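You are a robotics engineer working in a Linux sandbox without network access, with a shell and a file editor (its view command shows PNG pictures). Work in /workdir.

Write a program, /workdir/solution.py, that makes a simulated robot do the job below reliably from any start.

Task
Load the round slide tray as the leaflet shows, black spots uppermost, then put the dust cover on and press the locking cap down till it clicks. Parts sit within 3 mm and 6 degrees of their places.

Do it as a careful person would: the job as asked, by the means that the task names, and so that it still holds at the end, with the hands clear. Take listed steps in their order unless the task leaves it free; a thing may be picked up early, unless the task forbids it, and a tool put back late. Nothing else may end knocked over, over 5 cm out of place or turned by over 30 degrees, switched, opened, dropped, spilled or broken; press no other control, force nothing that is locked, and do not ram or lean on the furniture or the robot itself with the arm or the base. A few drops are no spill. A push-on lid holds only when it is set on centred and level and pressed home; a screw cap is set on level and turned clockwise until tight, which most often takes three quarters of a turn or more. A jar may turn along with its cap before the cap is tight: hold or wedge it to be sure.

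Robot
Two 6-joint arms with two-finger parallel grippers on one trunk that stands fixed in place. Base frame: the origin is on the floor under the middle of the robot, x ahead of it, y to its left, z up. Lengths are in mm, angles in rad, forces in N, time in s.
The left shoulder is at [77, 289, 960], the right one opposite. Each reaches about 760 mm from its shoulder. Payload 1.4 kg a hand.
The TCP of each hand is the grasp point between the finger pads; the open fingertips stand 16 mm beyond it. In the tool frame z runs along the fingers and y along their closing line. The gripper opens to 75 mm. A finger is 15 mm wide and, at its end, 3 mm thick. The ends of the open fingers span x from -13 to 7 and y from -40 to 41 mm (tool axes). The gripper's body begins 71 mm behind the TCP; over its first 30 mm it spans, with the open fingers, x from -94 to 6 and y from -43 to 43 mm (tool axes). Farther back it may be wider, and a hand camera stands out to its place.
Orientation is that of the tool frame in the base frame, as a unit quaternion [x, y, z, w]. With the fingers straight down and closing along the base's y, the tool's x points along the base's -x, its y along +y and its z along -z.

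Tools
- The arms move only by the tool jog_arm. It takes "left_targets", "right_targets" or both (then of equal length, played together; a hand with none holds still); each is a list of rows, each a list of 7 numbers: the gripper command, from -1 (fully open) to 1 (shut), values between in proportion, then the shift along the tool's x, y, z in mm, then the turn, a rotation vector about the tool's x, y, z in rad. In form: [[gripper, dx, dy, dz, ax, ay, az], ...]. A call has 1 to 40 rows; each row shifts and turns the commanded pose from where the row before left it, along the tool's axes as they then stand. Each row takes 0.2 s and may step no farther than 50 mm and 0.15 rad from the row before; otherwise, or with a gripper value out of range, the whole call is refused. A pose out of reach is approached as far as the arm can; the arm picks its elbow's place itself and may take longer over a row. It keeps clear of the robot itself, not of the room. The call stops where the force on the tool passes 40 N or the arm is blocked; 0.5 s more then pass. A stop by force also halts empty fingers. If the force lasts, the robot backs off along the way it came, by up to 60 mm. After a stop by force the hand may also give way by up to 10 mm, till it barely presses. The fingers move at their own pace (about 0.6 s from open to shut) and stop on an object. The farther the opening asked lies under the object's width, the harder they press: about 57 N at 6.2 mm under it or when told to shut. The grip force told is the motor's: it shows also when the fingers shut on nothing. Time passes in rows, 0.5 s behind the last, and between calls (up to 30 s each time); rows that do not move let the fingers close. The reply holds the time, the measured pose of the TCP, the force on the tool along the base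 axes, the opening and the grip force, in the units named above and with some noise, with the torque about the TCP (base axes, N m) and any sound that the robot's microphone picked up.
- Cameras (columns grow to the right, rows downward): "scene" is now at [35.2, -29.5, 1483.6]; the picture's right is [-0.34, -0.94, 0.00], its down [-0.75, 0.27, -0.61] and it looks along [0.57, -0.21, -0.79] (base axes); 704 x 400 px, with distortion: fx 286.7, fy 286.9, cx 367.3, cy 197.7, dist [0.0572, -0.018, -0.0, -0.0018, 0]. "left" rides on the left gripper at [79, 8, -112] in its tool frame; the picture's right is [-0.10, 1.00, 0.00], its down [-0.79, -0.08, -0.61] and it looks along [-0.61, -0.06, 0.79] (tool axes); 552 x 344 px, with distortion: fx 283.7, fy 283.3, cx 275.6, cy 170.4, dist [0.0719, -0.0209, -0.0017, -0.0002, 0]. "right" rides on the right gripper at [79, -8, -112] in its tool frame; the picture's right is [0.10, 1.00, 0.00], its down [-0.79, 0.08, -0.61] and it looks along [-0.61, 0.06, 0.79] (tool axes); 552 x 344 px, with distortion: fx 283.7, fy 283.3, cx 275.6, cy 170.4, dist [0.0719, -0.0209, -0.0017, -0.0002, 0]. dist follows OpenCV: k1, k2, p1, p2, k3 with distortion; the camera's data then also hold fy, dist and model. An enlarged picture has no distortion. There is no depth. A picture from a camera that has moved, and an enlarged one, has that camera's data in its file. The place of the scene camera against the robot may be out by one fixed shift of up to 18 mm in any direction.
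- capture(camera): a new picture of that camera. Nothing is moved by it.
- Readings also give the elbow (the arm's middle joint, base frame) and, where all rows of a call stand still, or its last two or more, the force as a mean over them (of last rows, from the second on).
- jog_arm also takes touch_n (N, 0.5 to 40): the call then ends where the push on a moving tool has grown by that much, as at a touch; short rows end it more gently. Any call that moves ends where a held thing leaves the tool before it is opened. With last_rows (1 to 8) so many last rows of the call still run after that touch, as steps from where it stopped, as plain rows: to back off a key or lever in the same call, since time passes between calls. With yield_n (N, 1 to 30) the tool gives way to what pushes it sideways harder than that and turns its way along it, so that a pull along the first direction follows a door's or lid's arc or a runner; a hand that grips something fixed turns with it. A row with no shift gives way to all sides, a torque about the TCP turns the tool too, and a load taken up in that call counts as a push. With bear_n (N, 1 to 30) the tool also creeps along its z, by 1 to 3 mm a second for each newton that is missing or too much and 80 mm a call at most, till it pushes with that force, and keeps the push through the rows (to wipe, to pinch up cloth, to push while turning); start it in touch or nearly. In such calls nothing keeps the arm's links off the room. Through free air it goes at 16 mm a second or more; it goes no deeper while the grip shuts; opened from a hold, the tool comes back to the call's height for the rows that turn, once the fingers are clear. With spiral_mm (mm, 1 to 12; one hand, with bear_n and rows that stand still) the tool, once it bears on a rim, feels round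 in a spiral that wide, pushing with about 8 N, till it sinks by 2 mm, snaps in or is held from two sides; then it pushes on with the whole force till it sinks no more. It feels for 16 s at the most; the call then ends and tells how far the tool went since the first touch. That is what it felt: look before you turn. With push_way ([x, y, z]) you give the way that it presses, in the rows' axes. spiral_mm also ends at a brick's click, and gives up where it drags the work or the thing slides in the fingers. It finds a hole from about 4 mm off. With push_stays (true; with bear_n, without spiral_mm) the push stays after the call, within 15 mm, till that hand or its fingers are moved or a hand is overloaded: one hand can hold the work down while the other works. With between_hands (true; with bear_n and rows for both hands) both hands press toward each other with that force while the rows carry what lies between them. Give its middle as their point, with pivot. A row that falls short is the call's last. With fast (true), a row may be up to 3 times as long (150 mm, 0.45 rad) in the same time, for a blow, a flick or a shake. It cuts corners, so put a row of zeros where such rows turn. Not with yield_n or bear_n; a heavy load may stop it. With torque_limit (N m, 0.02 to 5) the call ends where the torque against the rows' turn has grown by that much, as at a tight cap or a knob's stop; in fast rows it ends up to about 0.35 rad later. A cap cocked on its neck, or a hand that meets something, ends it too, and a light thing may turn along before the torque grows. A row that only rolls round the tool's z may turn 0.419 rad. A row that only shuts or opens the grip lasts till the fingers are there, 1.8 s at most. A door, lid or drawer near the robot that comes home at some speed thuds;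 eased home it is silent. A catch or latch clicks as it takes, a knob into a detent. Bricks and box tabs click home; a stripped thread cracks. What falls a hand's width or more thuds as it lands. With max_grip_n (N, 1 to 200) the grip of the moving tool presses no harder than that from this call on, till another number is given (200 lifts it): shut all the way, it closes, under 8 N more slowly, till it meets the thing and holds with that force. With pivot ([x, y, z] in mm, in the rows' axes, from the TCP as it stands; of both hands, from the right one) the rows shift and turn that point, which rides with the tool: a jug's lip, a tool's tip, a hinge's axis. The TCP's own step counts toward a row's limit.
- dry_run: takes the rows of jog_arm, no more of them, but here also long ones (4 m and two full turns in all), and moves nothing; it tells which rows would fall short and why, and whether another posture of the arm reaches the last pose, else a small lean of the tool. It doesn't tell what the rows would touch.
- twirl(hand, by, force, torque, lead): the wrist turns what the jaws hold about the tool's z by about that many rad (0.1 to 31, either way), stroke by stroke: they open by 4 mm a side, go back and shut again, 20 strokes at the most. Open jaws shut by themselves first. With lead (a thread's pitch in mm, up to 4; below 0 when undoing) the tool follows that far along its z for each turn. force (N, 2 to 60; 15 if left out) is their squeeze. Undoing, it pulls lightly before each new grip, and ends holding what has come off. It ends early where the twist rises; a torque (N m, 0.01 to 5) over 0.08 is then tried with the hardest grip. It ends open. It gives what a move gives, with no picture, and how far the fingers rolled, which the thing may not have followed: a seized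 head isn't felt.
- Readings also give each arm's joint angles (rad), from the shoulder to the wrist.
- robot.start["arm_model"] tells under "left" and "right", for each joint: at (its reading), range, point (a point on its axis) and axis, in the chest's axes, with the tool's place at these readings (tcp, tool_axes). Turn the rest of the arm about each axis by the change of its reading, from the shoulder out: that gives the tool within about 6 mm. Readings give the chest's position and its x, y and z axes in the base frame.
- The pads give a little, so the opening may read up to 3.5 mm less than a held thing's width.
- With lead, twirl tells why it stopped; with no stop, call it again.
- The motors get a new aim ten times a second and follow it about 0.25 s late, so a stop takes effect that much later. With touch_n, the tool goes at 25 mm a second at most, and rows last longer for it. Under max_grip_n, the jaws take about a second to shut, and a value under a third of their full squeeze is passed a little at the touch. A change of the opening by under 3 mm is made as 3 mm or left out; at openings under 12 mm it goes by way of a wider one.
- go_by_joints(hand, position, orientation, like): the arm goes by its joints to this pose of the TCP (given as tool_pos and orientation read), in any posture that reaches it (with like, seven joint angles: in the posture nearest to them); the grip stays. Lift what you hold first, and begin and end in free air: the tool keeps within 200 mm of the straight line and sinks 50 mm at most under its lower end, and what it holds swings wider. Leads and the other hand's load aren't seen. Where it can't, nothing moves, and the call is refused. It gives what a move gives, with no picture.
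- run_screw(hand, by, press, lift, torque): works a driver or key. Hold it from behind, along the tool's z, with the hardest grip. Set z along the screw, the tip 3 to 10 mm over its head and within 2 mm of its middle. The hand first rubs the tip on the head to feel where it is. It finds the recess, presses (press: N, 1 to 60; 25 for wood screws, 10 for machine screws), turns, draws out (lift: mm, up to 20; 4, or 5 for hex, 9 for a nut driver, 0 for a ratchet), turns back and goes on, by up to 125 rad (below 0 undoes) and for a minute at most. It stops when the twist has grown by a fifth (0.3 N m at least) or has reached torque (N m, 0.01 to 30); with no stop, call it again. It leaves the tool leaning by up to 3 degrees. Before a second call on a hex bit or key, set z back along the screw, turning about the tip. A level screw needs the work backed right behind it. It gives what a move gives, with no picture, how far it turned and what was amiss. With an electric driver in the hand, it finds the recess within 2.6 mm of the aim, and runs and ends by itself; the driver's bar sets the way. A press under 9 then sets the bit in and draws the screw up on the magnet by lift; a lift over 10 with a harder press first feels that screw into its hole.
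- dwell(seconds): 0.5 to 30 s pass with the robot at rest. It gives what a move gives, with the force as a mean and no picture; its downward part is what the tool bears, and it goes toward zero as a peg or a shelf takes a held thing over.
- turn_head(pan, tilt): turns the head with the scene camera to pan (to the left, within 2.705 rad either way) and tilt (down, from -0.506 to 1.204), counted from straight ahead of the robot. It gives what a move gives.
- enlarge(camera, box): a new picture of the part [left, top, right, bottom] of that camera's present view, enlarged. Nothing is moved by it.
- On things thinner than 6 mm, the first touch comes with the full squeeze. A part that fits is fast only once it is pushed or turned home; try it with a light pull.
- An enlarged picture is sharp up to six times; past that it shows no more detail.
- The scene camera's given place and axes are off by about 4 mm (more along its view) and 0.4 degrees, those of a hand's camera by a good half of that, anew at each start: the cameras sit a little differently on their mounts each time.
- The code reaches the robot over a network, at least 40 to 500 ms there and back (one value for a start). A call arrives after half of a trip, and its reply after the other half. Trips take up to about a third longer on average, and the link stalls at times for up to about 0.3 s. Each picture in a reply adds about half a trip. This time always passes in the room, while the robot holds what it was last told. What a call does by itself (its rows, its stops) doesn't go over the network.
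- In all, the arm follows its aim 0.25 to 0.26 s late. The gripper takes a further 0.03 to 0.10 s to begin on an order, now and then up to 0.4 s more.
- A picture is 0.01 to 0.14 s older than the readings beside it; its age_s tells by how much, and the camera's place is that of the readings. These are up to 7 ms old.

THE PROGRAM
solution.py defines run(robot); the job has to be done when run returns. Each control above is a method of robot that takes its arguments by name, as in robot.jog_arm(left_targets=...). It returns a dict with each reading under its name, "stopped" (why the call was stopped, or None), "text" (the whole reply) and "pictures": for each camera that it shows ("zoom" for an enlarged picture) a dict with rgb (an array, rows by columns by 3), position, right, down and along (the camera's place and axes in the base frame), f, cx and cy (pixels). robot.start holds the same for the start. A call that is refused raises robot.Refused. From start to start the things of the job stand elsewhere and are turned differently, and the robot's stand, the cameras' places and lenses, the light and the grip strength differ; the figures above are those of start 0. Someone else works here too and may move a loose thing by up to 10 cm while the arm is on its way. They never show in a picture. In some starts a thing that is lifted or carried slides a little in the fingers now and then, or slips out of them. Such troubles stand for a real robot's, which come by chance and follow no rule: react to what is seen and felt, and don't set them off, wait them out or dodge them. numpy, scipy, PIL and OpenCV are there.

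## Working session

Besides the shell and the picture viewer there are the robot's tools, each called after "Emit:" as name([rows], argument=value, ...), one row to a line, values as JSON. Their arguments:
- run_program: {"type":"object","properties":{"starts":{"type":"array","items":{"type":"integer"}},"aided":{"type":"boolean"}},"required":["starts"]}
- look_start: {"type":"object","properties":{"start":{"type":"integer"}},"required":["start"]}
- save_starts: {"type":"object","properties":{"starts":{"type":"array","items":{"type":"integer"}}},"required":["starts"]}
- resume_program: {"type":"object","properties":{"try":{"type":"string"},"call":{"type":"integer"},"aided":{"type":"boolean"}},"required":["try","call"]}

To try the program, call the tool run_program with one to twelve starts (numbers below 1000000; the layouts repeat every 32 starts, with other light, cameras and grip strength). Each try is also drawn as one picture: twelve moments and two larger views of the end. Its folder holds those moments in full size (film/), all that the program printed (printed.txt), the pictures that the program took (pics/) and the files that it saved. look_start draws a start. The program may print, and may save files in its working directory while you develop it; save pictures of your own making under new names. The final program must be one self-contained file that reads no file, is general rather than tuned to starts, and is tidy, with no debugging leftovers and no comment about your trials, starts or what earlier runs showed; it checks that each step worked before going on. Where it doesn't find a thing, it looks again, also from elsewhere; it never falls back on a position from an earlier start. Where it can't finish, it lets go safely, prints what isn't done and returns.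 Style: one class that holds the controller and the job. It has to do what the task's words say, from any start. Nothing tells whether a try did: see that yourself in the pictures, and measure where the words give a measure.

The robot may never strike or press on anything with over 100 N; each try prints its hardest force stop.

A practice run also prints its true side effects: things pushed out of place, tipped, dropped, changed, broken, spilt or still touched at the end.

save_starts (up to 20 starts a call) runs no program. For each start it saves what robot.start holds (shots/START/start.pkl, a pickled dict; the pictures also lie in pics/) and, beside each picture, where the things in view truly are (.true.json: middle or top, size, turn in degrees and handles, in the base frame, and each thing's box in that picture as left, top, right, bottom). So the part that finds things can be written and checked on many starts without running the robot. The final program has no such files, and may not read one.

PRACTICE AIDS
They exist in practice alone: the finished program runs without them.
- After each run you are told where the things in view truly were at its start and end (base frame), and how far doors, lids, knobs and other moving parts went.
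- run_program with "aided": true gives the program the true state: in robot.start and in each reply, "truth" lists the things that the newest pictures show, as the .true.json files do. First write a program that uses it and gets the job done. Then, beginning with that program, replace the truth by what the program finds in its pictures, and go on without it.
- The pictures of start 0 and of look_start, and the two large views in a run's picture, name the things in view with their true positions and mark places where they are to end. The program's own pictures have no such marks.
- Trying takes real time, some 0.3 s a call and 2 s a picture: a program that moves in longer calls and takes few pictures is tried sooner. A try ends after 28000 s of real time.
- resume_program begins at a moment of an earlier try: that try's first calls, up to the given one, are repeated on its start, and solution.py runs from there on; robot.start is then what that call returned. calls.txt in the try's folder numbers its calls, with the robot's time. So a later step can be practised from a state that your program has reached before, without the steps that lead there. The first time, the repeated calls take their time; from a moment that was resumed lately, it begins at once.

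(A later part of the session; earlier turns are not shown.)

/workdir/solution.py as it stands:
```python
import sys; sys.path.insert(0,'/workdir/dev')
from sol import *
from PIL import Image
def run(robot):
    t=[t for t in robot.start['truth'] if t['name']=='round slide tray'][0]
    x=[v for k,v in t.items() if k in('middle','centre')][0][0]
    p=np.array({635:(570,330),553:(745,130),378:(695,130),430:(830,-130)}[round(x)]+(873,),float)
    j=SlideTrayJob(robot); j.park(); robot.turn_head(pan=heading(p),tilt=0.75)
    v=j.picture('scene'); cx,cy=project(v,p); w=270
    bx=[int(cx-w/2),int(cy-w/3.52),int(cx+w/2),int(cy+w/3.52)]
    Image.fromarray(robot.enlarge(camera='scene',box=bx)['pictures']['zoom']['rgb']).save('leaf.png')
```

View /workdir/pics/a.png

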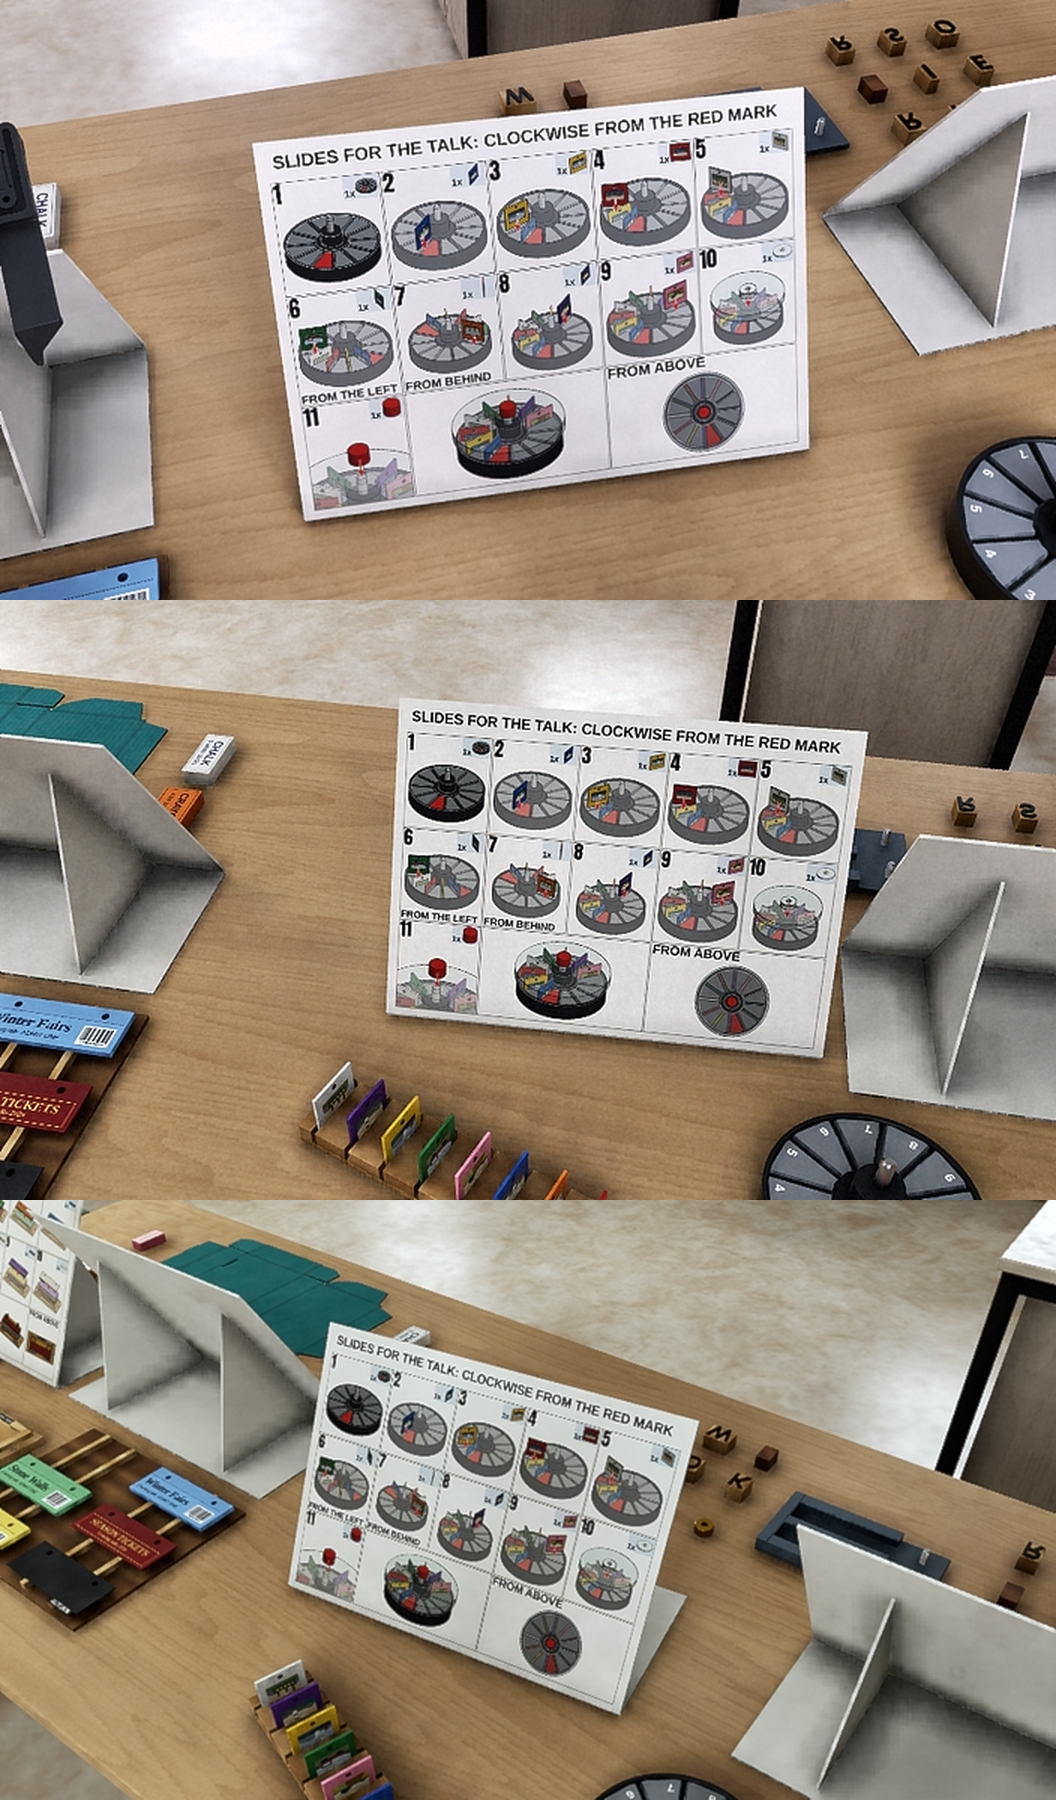

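```bash
cd /workdir/dev && cat build.sh final.py && sh build.sh && python3 final.py && wc /workdir/solution.py && python3 -m pyflakes /workdir/solution.py 2>&1 | head
```

```text
cd /workdir/dev; cat p[0-9]_*.py > sol.py
# builds the self-contained program
import re,sys
s=open('/workdir/dev/sol.py').read()
s=s.replace('''    def trace(self, *args):
        pass

''','')
out=[l for l in s.split('\n') if 'self.trace(' not in l]
s='\n'.join(out)
compile(s,'x','exec')
open(sys.argv[1] if len(sys.argv)>1 else '/workdir/solution.py','w').write(s)
 1714 11014 89150 /workdir/solution.py
python3.13: No module named pyflakes
```

```bash
cd /workdir && sed -n 1,520p solution.py
```

```text
"""Load the round slide tray, put its dust cover on and click the locking cap home.

Lengths are in mm and angles in rad; a pose is a 4 x 4 matrix. The arms are soft and their
readings are some degrees off, so every grasp and every placing is aimed by fitting a model
of the part to a picture from the camera of the hand that does it.
"""
import copy
import itertools
import math
from types import SimpleNamespace

import cv2
import numpy as np
from scipy.optimize import linear_sum_assignment
from scipy.spatial.transform import Rotation

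# The leaflet's order, clockwise from the red mark.
ORDER = ("blue", "yellow", "red", "white", "green", "orange", "purple", "pink")

# Sizes of the parts; heights count from the table.
TABLE = 740.0
SLIDE, SLIDE_THICK = 50.0, 3.0
TRAY_R, TRAY_TOP, RIM_R, RIM_TOP = 88.0, 31.2, 83.0, 33.2
SLOT_R, SLOT_HALF, SLOT_FLOOR, PITCH = 57.0, 2.05, 6.0, math.pi / 6
HUB_R, HUB_TOP, PIN_R, PIN_TOP = 19.8, 57.2, 6.0, 88.0
RACK_PITCH, RACK_TOP, RACK_HALF, RACK_FLOOR, RACK_GAP = 36.0, 22.0, 33.0, 6.0, 4.6
COVER_R, COVER_TOP, KNOB_R, KNOB_TOP = 92.2, 18.0, 20.0, 34.0
CAP_R, CAP_TOP = 12.6, 20.0

# The tints that edges are sought by; an edge's layer is its tint's number here, 0 is brightness.
TINTS = {"bright": None, "blue": (36, 66, 142), "yellow": (209, 180, 50), "red": (130, 23, 20),
         "white": (220, 215, 215), "green": (46, 110, 58), "orange": (180, 92, 34), "purple": (88, 48, 132),
         "pink": (208, 134, 157), "any": None, "clear": (122, 118, 116), "wood": (163, 127, 89)}
LAYERS = list(TINTS)

X, Y, Z = np.eye(3)
SLIDE_HALF, FILM_HALF = np.array([SLIDE, SLIDE_THICK, SLIDE]) / 2, np.array([18, 2.4, 13])
DEG = math.pi / 180
PROBE = np.array([0.1] * 3 + [0.001] * 3)


# ---------------------------------------------------------------- geometry

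def turn(vector):
    return cv2.Rodrigues(np.asarray(vector, float))[0]


def turn_of(rotation):
    return Rotation.from_matrix(rotation).as_rotvec()


def frame(place=(0, 0, 0), rotation=np.eye(3)):
    pose = np.eye(4)
    pose[:3, :3], pose[:3, 3] = rotation, place
    return pose


def nudge(step):
    """The pose of a small shift and turn, given as six numbers."""
    return frame(step[:3], turn(step[3:6]))


def step_of(pose):
    return np.r_[pose[:3, 3], turn_of(pose[:3, :3])]


def inverse(pose):
    return frame(-pose[:3, :3].T @ pose[:3, 3], pose[:3, :3].T)


def apply(pose, points):
    return np.asarray(points, float) @ pose[:3, :3].T + pose[:3, 3]


def upright(place, yaw=0.0):
    return frame(place, turn(Z * yaw))


def raised(pose, height):
    return frame(Z * height) @ pose


def backed(pose, length):
    """A tool's pose, drawn back along its fingers."""
    return pose @ frame(-Z * length)


def heading(vector):
    return math.atan2(vector[1], vector[0])


def wrap(angle):
    return (angle + math.pi) % math.tau - math.pi


def unit(vector):
    return vector / np.linalg.norm(vector, axis=-1, keepdims=True)


def radial(angles):
    return np.stack([np.cos(angles), np.sin(angles), np.zeros_like(angles)], -1)


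def pointing(azimuth, tilt):
    """Fingers down, then leant by tilt so that they point towards azimuth."""
    return turn(Z * azimuth) @ turn(-Y * tilt) @ np.diag([-1.0, 1.0, -1.0])


def square(rotation):
    u, _, v = np.linalg.svd(rotation)
    return u @ v


# ---------------------------------------------------------------- cameras

def make_view(picture):
    axes = square(np.c_[picture["right"], picture["down"], picture["along"]])
    return SimpleNamespace(
        rgb=picture["rgb"], pose=frame(picture["position"], axes),
        f=np.array([picture["f"], picture.get("fy", picture["f"])]),
        c=np.array([picture["cx"], picture["cy"]]),
        dist=np.array(picture.get("dist", np.zeros(5)), float),
        smooth=cv2.GaussianBlur(picture["rgb"].astype(np.float32), (0, 0), 0.7),
        clear=np.ones(picture["rgb"].shape[:2], np.uint8), layers={})


def hue(rgb):
    """A colour's shares of red, green and blue; the darkest count as grey."""
    rgb = np.asarray(rgb, np.float32) + 5
    return rgb / rgb.sum(-1, keepdims=True)


def layer(view, name):
    """A picture's brightness (1 if well lit), or its likeness (0 to 1) to a tint or to any but wood."""
    if name not in view.layers:
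        value = view.smooth.max(2)
        if name == "bright":
            image = value / np.percentile(value, 70)
        elif name == "any":
            image = 1 - layer(view, "wood")
        else:
            tint = hue(TINTS[name])
            span = max(0.11, np.linalg.norm(tint - hue(TINTS["wood"])))
            lit = np.clip((value - 50) / (150 if name == "white" else 30), 0, 1) if span < 0.13 else 1
            image = np.exp(-np.square(hue(view.smooth) - tint).sum(2) / (0.7 * span) ** 2) * lit
        view.layers[name] = image.astype(np.float32)
    return view.layers[name]


def project(view, points):
    local = (np.asarray(points, float) - view.pose[:3, 3]) @ view.pose[:3, :3]
    depth = np.maximum(local[..., 2], 1.0)
    x, y = local[..., 0] / depth, local[..., 1] / depth
    k1, k2, p1, p2, k3 = view.dist
    r = np.minimum(x * x + y * y, 2.4)
    gain = 1 + r * (k1 + r * (k2 + r * k3))
    return np.stack([x * gain + 2 * p1 * x * y + p2 * (r + 2 * x * x),
                     y * gain + p1 * (r + 2 * y * y) + 2 * p2 * x * y], -1) * view.f + view.c


def on_level(view, pixels, height):
    """Where the rays through these pixels meet a level plane."""
    matrix = np.array([[view.f[0], 0, view.c[0]], [0, view.f[1], view.c[1]], [0, 0, 1]])
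    flat = cv2.undistortPoints(np.asarray(pixels, float).reshape(-1, 1, 2), matrix, view.dist)
    rays = np.c_[flat.reshape(-1, 2), np.ones(len(flat))] @ view.pose[:3, :3].T
    return view.pose[:3, 3] + rays * ((height - view.pose[2, 3]) / rays[:, 2:])


def sample(image, pixels, method=cv2.INTER_LINEAR):
    """The picture's values at these pixels; 0 outside of it."""
    pixels = np.asarray(pixels, np.float32)
    if not pixels.size:
        return np.zeros(pixels.shape[:-1] + image.shape[2:], image.dtype)
    rows = pixels.reshape(len(pixels), -1, 2)
    return cv2.remap(image, rows, None, method).reshape(pixels.shape[:-1] + image.shape[2:])


def in_sight(view, points):
    return sample(view.clear, project(view, points), cv2.INTER_NEAREST) > 0


def hand_pieces(width):
    """Corners of the convex pieces of a gripper that is open so wide, in its tool frame."""
    outline = ((16, -7, 3), (0, -19, 7), (-40, -55, 18), (-66, -97, 25))
    pieces = [np.array([(x, side * (width / 2 + y), z) for z, back, thick in outline[i:i + 2]
                        for x in (6, back) for y in (0, thick)])
              for side in (1, -1) for i in range(3)]
    reach = max(52, width / 2 + 25)
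    pieces.append(np.array([(x, y, z) for x in (-97, 10) for y in (-reach, reach) for z in (-62, -95)]))
    return pieces


def blank(view, points, margin):
    """Mark the outline round these points as hidden."""
    hull = cv2.convexHull(np.clip(project(view, points), -4000, 4000).astype(np.int32))
    cv2.fillConvexPoly(view.clear, hull, 0)
    if margin:
        cv2.polylines(view.clear, [hull], True, 0, 2 * margin)


# ---------------------------------------------------------------- fitting edges

def edge_set(points, along, rising, tint="bright"):
    """Points on edges, each with the edge's direction and the side on which its layer rises."""
    points = np.asarray(points, float).reshape(-1, 3)
    spread = [np.broadcast_to(v, points.shape) for v in (along, rising)]
    return np.c_[points, spread[0], spread[1], np.full(len(points), LAYERS.index(tint))]


def edge_normals(view, pose, edges):
    """Where the edge points lie in the picture, and which way their layers rise there."""
    points = apply(pose, edges[:, :3])
    pixels = project(view, points)
    along = unit(project(view, points + 0.5 * edges[:, 3:6] @ pose[:3, :3].T) - pixels + 1e-9)
    normal = np.c_[-along[:, 1], along[:, 0]]
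    rising = project(view, points + 0.5 * edges[:, 6:9] @ pose[:3, :3].T) - pixels
    return pixels, normal * np.where((rising * normal).sum(1) < 0, -1, 1)[:, None]


def seek_edges(view, pose, edges, reach):
    """Search across each edge for the sharpest step at which its layer rises; white in shade may also fall."""
    pixels, normal = edge_normals(view, pose, edges)
    offsets = np.arange(-reach - 1, reach + 1.01, 0.5)
    path = pixels[:, None] + offsets[:, None] * normal[:, None]
    rise, gate = np.zeros((2, len(edges), len(offsets) - 2))
    for index in np.unique(edges[:, 9]).astype(int):
        chosen, image = edges[:, 9] == index, layer(view, LAYERS[index])
        if index == 0:
            profile = sample(image, path[chosen])
            rise[chosen], gate[chosen] = profile[:, 2:] - profile[:, :-2], 1
        else:
            profile, inner, step = sample(view.smooth, path[chosen]) / 220, path[chosen, 1:-1], normal[chosen, None]
            rise[chosen] = np.linalg.norm(profile[:, 2:] - profile[:, :-2], axis=2)
            gain = sample(image, inner + 1.6 * step) - sample(image, inner - 2.2 * step)
            gate[chosen] = np.clip(2.5 * gain, 0.35 * (LAYERS[index] == "white"), 1)
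    clear = sample(view.clear, path, cv2.INTER_NEAREST) > 0
    rise[~(clear[:, 2:] & clear[:, :-2])] = -1
    peaks = (rise[:, 1:-1] >= np.maximum(rise[:, :-2], rise[:, 2:])) & (np.minimum(rise[:, :-2], rise[:, 2:]) > 0)
    merit = peaks * rise[:, 1:-1] * gate[:, 1:-1]
    rows, best = np.arange(len(edges)), (merit * (1 - 0.35 * (offsets[2:-2] / reach) ** 2)).argmax(1)
    low, top, high = (rise[rows, best + i] for i in range(3))
    offset = offsets[best + 2] + 0.25 * (low - high) / np.minimum(low - 2 * top + high, -1e-9)
    seen = clear[:, len(offsets) // 2]
    found = seen & (merit[rows, best] > np.where(edges[:, 9] == 0, 0.02, 0.012))
    return pixels + np.where(found, offset, 0)[:, None] * normal, normal, found, seen


def fit_edges(view, pose, model, reaches, expected, weight):
    """Move a pose until the model's edges lie on the picture's.

    model(eye) gives the edges seen from a point of the thing's frame; weight (6 x 6) holds the
    pose to the expected one. Blur may move all edges alike, which is fitted too. The result
    tells how many edge points agree, what share that is of those in sight, and how firmly they
    fix each of the six directions.
    """
    nudges = [nudge(row) for row in np.diag(PROBE)]
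    for reach in reaches:
        edges = model(apply(inverse(pose), view.pose[:3, 3]))
        targets, normal, found, seen = seek_edges(view, pose, edges, reach)
        if found.sum() < 8:
            return SimpleNamespace(pose=pose, agree=0, share=0.0, seen=seen.sum())
        points, targets, normal = edges[found, :3], targets[found], normal[found]

        def misses(trial):
            return ((project(view, apply(trial, points)) - targets) * normal).sum(1)

        scale, blur = max(0.7, reach / 3.5), 0.0
        for soft in (2 * scale, 1.4 * scale, scale, scale):
            miss = misses(pose)
            slope = np.stack([misses(pose @ small) - miss for small in nudges], 1) / PROBE
            trust = 1 / (soft * (1 + ((miss - blur) / soft) ** 2)) ** 2
            common = trust / (trust.sum() + 0.4 ** -2)
            blur = common @ miss
            firmness = slope.T @ (trust[:, None] * (slope - common @ slope))
            pull = slope.T @ (trust * (miss - blur)) + weight @ step_of(inverse(expected) @ pose)
            pose = pose @ nudge(-np.linalg.solve(firmness + weight, pull))
    agree = int((np.abs(misses(pose) - np.clip(blur, -0.5, 0.5)) < 0.9).sum())
    return SimpleNamespace(pose=pose, agree=agree, share=agree / seen.sum(), seen=seen.sum(), firmness=firmness)


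def likely_shifts(view, pose, model, spread, count):
    """Poses within this spread (6 x 6) that move the whole outline onto the picture's edges."""
    edges = model(apply(inverse(pose), view.pose[:3, 3]))
    edges = edges[::max(1, len(edges) // 160)]
    pixels, normal = edge_normals(view, pose, edges)
    middle = edges[:, :3].mean(0)
    slope = np.stack([project(view, apply(pose @ nudge(row), middle)) - project(view, apply(pose, middle))
                      for row in np.diag(PROBE)], 1) / PROBE
    scatter = slope @ spread @ slope.T
    reach = int(min(90, 3.2 * math.sqrt(scatter.diagonal().max()))) // 2 * 2 + 2
    steps = np.arange(-reach, reach + 1, 2)
    shifts = np.stack(np.meshgrid(steps, steps, indexing="ij"), -1)
    places = np.rint(pixels).astype(int) + shifts[:, :, None]
    column = np.clip(places[..., 0], 0, view.clear.shape[1] - 1)
    row = np.clip(places[..., 1], 0, view.clear.shape[0] - 1)
    clear = cv2.erode(view.clear, np.ones((5, 5)), borderValue=0)
    score = np.zeros(shifts.shape[:2], np.float32)
    for index in np.unique(edges[:, 9]).astype(int):
        chosen = edges[:, 9] == index
        down, right = (g * clear for g in np.gradient(cv2.GaussianBlur(layer(view, LAYERS[index]), (0, 0), 1.6)))
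        at = row[..., chosen], column[..., chosen]
        score += np.tanh(20 * (right[at] * normal[chosen, 0] + down[at] * normal[chosen, 1])).sum(-1)
    tops = score >= cv2.dilate(score, np.ones((5, 5)))
    best = shifts[tops][np.argsort(-score[tops])[:count]]
    return [pose @ nudge(spread @ slope.T @ np.linalg.solve(scatter, shift)) for shift in best]


def match(view, expected, model, spread, good=0.75):
    """The best fit of a model within this spread (6 x 6) of its expected pose."""
    weight = np.linalg.inv(spread)
    fits = [fit_edges(view, expected, model, (6, 4, 3, 2), expected, weight)]
    if fits[0].share < good:
        fits += [fit_edges(view, start, model, (9, 7, 5, 4, 3, 2, 2), expected, weight)
                 for start in likely_shifts(view, expected, model, spread, 5)]
    return max(fits, key=lambda fit: fit.agree * fit.share)


def behind_post(points, eye, radius, top):
    """Whether an upright post on the frame's origin hides these points."""
    way = eye - points
    last = np.clip((top - points[:, 2]) / np.maximum(way[:, 2], 1e-6), 0, 1)
    nearest = np.clip(-(points[:, :2] * way[:, :2]).sum(1) / (way[:, :2] ** 2).sum(1), 0, last)
    gap = np.linalg.norm(points[:, :2] + nearest[:, None] * way[:, :2], axis=1)
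    return (gap < radius) & (points[:, 2] < top)


def behind_box(points, eye, half):
    """Whether a box of these half sizes about the frame's origin hides these points."""
    way = eye - points + 1e-9
    first, second = (-half - points) / way, (half - points) / way
    enter, leave = np.minimum(first, second).max(1), np.maximum(first, second).min(1)
    return (enter < leave) & (leave > 0) & (enter < 1)


def behind_slide(points, eye, slide, margin=2.0):
    back = inverse(slide)
    return behind_box(apply(back, points), apply(back, eye), SLIDE_HALF + margin)


def post_sides(eye, radius, heights, outward=1, tint="bright"):
    """The two upright outlines of a post on the frame's origin."""
    spread = math.acos(min(1.0, radius / math.hypot(eye[0], eye[1])))
    sides = radial(heading(eye) + np.array([spread, -spread]))
    return np.vstack([edge_set(side * radius + np.outer(heights, Z), Z, outward * side, tint) for side in sides])


def ring_edges(eye, radius, height, facing, count=72, outward=1, tint="bright"):
    """The part of a level ring whose outside faces the eye by a cosine within this range."""
    out = radial((np.arange(count) + 0.5) * math.tau / count)
    cosine = (unit((eye - out * radius) * [1, 1, 0]) * out).sum(1)
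    out = out[(cosine >= facing[0]) & (cosine <= facing[1])]
    return edge_set(out * radius + Z * height, np.cross(Z, out), outward * out, tint)


# ---------------------------------------------------------------- the tray

def seat(slot):
    """Where a slide stands in the tray's frame; slot 0 is the first, and x points to the hub."""
    return upright(radial(np.array(-slot * PITCH)) * SLOT_R + Z * (SLOT_FLOOR + SLIDE / 2), math.pi - slot * PITCH)


def tray_edges(eye, loaded=()):
    """The edges of the tray's rim, slots and hub; none if it is seen almost level."""
    if eye[2] < RIM_TOP + 26:
        return np.zeros((0, 10))
    parts = [ring_edges(eye, TRAY_R, RIM_TOP, (-1, -0.1)), ring_edges(eye, TRAY_R, 0, (0.4, 1), 48)]
    for slot in range(12):
        out = radial(np.array(-slot * PITCH))
        across = np.cross(Z, out)
        slant = eye @ across / max(eye[2] - TRAY_TOP, 1.0)
        line = np.outer(np.arange(36.0, 78, 4), out)
        for side in (1, -1) if slot not in loaded else ():
            if side * slant > 0.59:
                parts.append(edge_set(line + side * 3.4 * across + Z * TRAY_TOP, out, side * across))
            elif side * slant > -1.1:
                parts.append(edge_set(line + side * SLOT_HALF * across + Z * (TRAY_TOP - 2.3), out, side * across))
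        if eye @ out > 31.2 - 0.5 * (eye[2] - TRAY_TOP):
            parts.append(edge_set(31.2 * out + np.outer([-5.5, 5.5], across) + Z * TRAY_TOP, across, out))
        out = radial(np.array((0.5 - slot) * PITCH))
        across = np.cross(Z, out)
        chord = 81.8 * out + np.outer([-10.0, -5, 0, 5, 10], across) + Z * TRAY_TOP
        lip = chord + (eye - chord) * (RIM_TOP - TRAY_TOP) / max(eye[2] - TRAY_TOP, 1.0)
        hidden = np.linalg.norm(lip[:, :2], axis=1) > RIM_R
        lip = unit(lip[hidden] * [1, 1, 0])
        parts += [edge_set(chord[~hidden], across, -out), edge_set(lip * RIM_R + Z * RIM_TOP, np.cross(Z, lip), -lip)]
    edges = np.vstack(parts)
    edges = edges[~behind_post(edges[:, :3], eye, HUB_R + 2, HUB_TOP + 2)]
    edges = np.vstack([edges, ring_edges(eye, HUB_R, HUB_TOP, (-1, -0.3), 36), post_sides(eye, HUB_R, [44, 48, 52])])
    hidden = behind_post(edges[:, :3], eye, PIN_R + 2, PIN_TOP + 2)
    for slot in loaded:
        hidden |= behind_slide(edges[:, :3], eye, seat(slot))
    return edges[~hidden]


# ---------------------------------------------------------------- slides, rack, cover and cap

def slide_edges(eye, colour):
    """The outline of a slide, which is thin along its y, less what lies close behind its film."""
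    half, axes, parts = SLIDE_HALF, np.eye(3), []
    for along in range(3):
        first, second = (along + 1) % 3, (along + 2) % 3
        line = np.outer([-0.6, 0, 0.6] if along == 1 else np.arange(-22.5, 23, 3), axes[along])
        for one, other in ((1, 1), (1, -1), (-1, 1), (-1, -1)):
            shown = one * eye[first] > half[first], other * eye[second] > half[second]
            if shown[0] != shown[1]:
                corner = one * half[first] * axes[first] + other * half[second] * axes[second]
                inward = -other * axes[second] if shown[0] else -one * axes[first]
                parts.append(edge_set(line + corner, axes[along], inward, colour))
    edges = np.vstack(parts)
    return edges[~behind_box(edges[:, :3], eye, FILM_HALF)]


def moved(pose, edges):
    return np.c_[apply(pose, edges[:, :3]), edges[:, 3:6] @ pose[:3, :3].T, edges[:, 6:9] @ pose[:3, :3].T, edges[:, 9]]


def berth(index):
    """Where a slide stands in the rack's frame, whose y runs along the row."""
    return frame([0, (index - 3.5) * RACK_PITCH, RACK_FLOOR + SLIDE / 2])


def rack_edges(eye, racked):
    """The rack's slots and the slides in it; racked gives the tint for each slot that has one."""
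    near = math.copysign(RACK_HALF, eye[0])
    parts = []
    for index in range(8):
        for side in (1, -1):
            y = berth(index)[1, 3] + side * RACK_GAP / 2
            tops = [-30.0, 30.0] if index in racked else np.arange(-30, 31, 7.5)
            parts.append(edge_set([(x, y, RACK_TOP) for x in tops], X, side * Y))
            if abs(eye[0]) > RACK_HALF + 0.25 * eye[2]:
                parts.append(edge_set([(near, y, z) for z in (10, 14, 18)], Z, side * Y))
    for index, tint in racked.items():
        edges = moved(berth(index), slide_edges(eye - berth(index)[:3, 3], tint))
        parts.append(edges[edges[:, 2] > RACK_TOP + 2][::2])
    edges = np.vstack(parts)
    for index in racked:
        own = np.abs(edges[:, 1] - berth(index)[1, 3]) < SLIDE_THICK / 2 + 0.1
        edges = edges[own | ~behind_slide(edges[:, :3], eye, berth(index), 1.0)]
    return edges


def drum_edges(eye, radius, bottom, top, count, tint):
    """The outline of an upright drum of this tint."""
    heights = np.linspace(bottom, top, 6)[1:-1]
    far, near = (top, bottom) if eye[2] > top else (bottom, top)
    return np.vstack([ring_edges(eye, radius, far, (-1, -0.15), count, -1, tint),
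                      ring_edges(eye, radius, near, (0.15, 1), count, -1, tint),
                      post_sides(eye, radius, heights, -1, tint)])


def cover_edges(eye):
    return drum_edges(eye, COVER_R, 0, COVER_TOP, 96, "clear")


def cap_edges(eye):
    return drum_edges(eye, CAP_R, 0.4, CAP_TOP - 0.6, 48, "red")


def corners(thing):
    """The corners of a box round a thing, in its frame."""
    x, y, low, high = {"tray": (TRAY_R, TRAY_R, 0, HUB_TOP), "rack": (RACK_HALF, 142, 0, RACK_FLOOR + SLIDE),
                       "cover": (COVER_R, COVER_R, 0, COVER_TOP), "cap": (CAP_R, CAP_R, 0, CAP_TOP)
                       }.get(thing, (SLIDE / 2, SLIDE_THICK / 2, -SLIDE / 2, SLIDE / 2))
    return np.array([(a, b, c) for a in (-x, x) for b in (-y, y) for c in (low, high)])


def distance_to(thing, points):
    """How far these points of its frame are from the box or the drums round a thing."""
    sizes = [(TRAY_R, 0, RIM_TOP), (HUB_R, 0, HUB_TOP), (PIN_R, 0, PIN_TOP)] if thing == "tray" else corners(thing)[-1:]
    if thing in ("tray", "cover", "cap"):
        points = np.c_[np.linalg.norm(points[:, :2], axis=1), 0 * points[:, 1], points[:, 2]]
    return np.linalg.norm(np.maximum(np.abs(points)[:, None] - sizes, 0), axis=2).min(1)


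# ---------------------------------------------------------------- searching the table

def ring(radius, height, count=16):
    return radial(np.arange(count) * math.tau / count) * radius + Z * height


def pattern(thing, racked=()):
    """What a thing on the table looks like from afar: (layer, points, weight), and the turns to try."""
    if thing == "tray":
        return [("bright", ring(84, RIM_TOP), -1.5), ("bright", ring(22, TRAY_TOP, 8), -0.7),
                ("wood", ring(60, TRAY_TOP), -1), ("wood", ring(120, 0), 1), ("bright", ring(60, TRAY_TOP), 0.7)], [0]
    if thing == "covered tray":
        return [("wood", np.vstack([ring(70, 45), ring(35, 45, 8)]), -1.5), ("wood", ring(130, 30), 1),
                ("bright", ring(84, 10), -1), ("clear", ring(60, 60), 1)], [0]
    if thing == "cover":
        return [("clear", np.vstack([ring(45, COVER_TOP, 8), ring(80, COVER_TOP)]), 1), ("wood", ring(112, 0), 1),
                ("wood", ring(80, COVER_TOP), -0.5), ("clear", ring(112, 0), -1)], [0]
    if thing == "cap":
        return [("red", ring(6, CAP_TOP - 4, 6), 1.5), ("wood", ring(32, 0, 12), 1), ("red", ring(32, 0, 12), -1)], [0]
    around = [(x, y, 0) for x in (-62, 62) for y in np.linspace(-140, 140, 6)]
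    around += [(x, y, 0) for x in (-20, 20) for y in (-158, 158)]
    slots = [(x, (i - 3.5) * RACK_PITCH, RACK_TOP) for i in range(8) for x in (-28, 0, 28)]
    blocks = [(x, (i - 3) * RACK_PITCH, RACK_TOP) for i in range(7) for x in (-28, 28)]
    parts = [("wood", around, 3), ("bright", slots, -2), ("bright", blocks, 1), ("wood", blocks, 1)]
    parts += [(tint, apply(berth(i), [(x, 0, 22) for x in (-18, 0, 18)]), 0.2) for i, tint in racked.items()]
    return parts, np.arange(-90, 90 if "any" in racked.values() else 270, 3) * DEG


def search(view, parts, yaws, centre, half, count, cell=3.0):
    """The poses, best first, at which a pattern matches within a square on the table."""
    edge = int(160 / cell)
    steps = (np.arange(2 * (int(half / cell) + edge) + 1) - int(half / cell) - edge) * cell
    grid = np.stack(np.meshgrid(centre[0] + steps, centre[1] + steps, [centre[2]], indexing="ij"), -1)[:, :, 0]
    size, maps = len(steps) - 2 * edge, {}
    for name, points, _ in parts:
        for height in {round(point[2]) for point in points}:
            if (name, height) not in maps:
                image = np.minimum(layer(view, name), 1.0)
                maps[name, height] = cv2.GaussianBlur(sample(image, project(view, grid + Z * height)), (0, 0), 0.7)
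    best, best_yaw = np.full((size, size), -9, np.float32), np.zeros((size, size))
    for yaw in yaws:
        score = np.zeros((size, size), np.float32)
        for name, points, weight in parts:
            for point in apply(upright(0 * Z, yaw), points):
                row, column = np.rint(point[:2] / cell).astype(int) + edge
```

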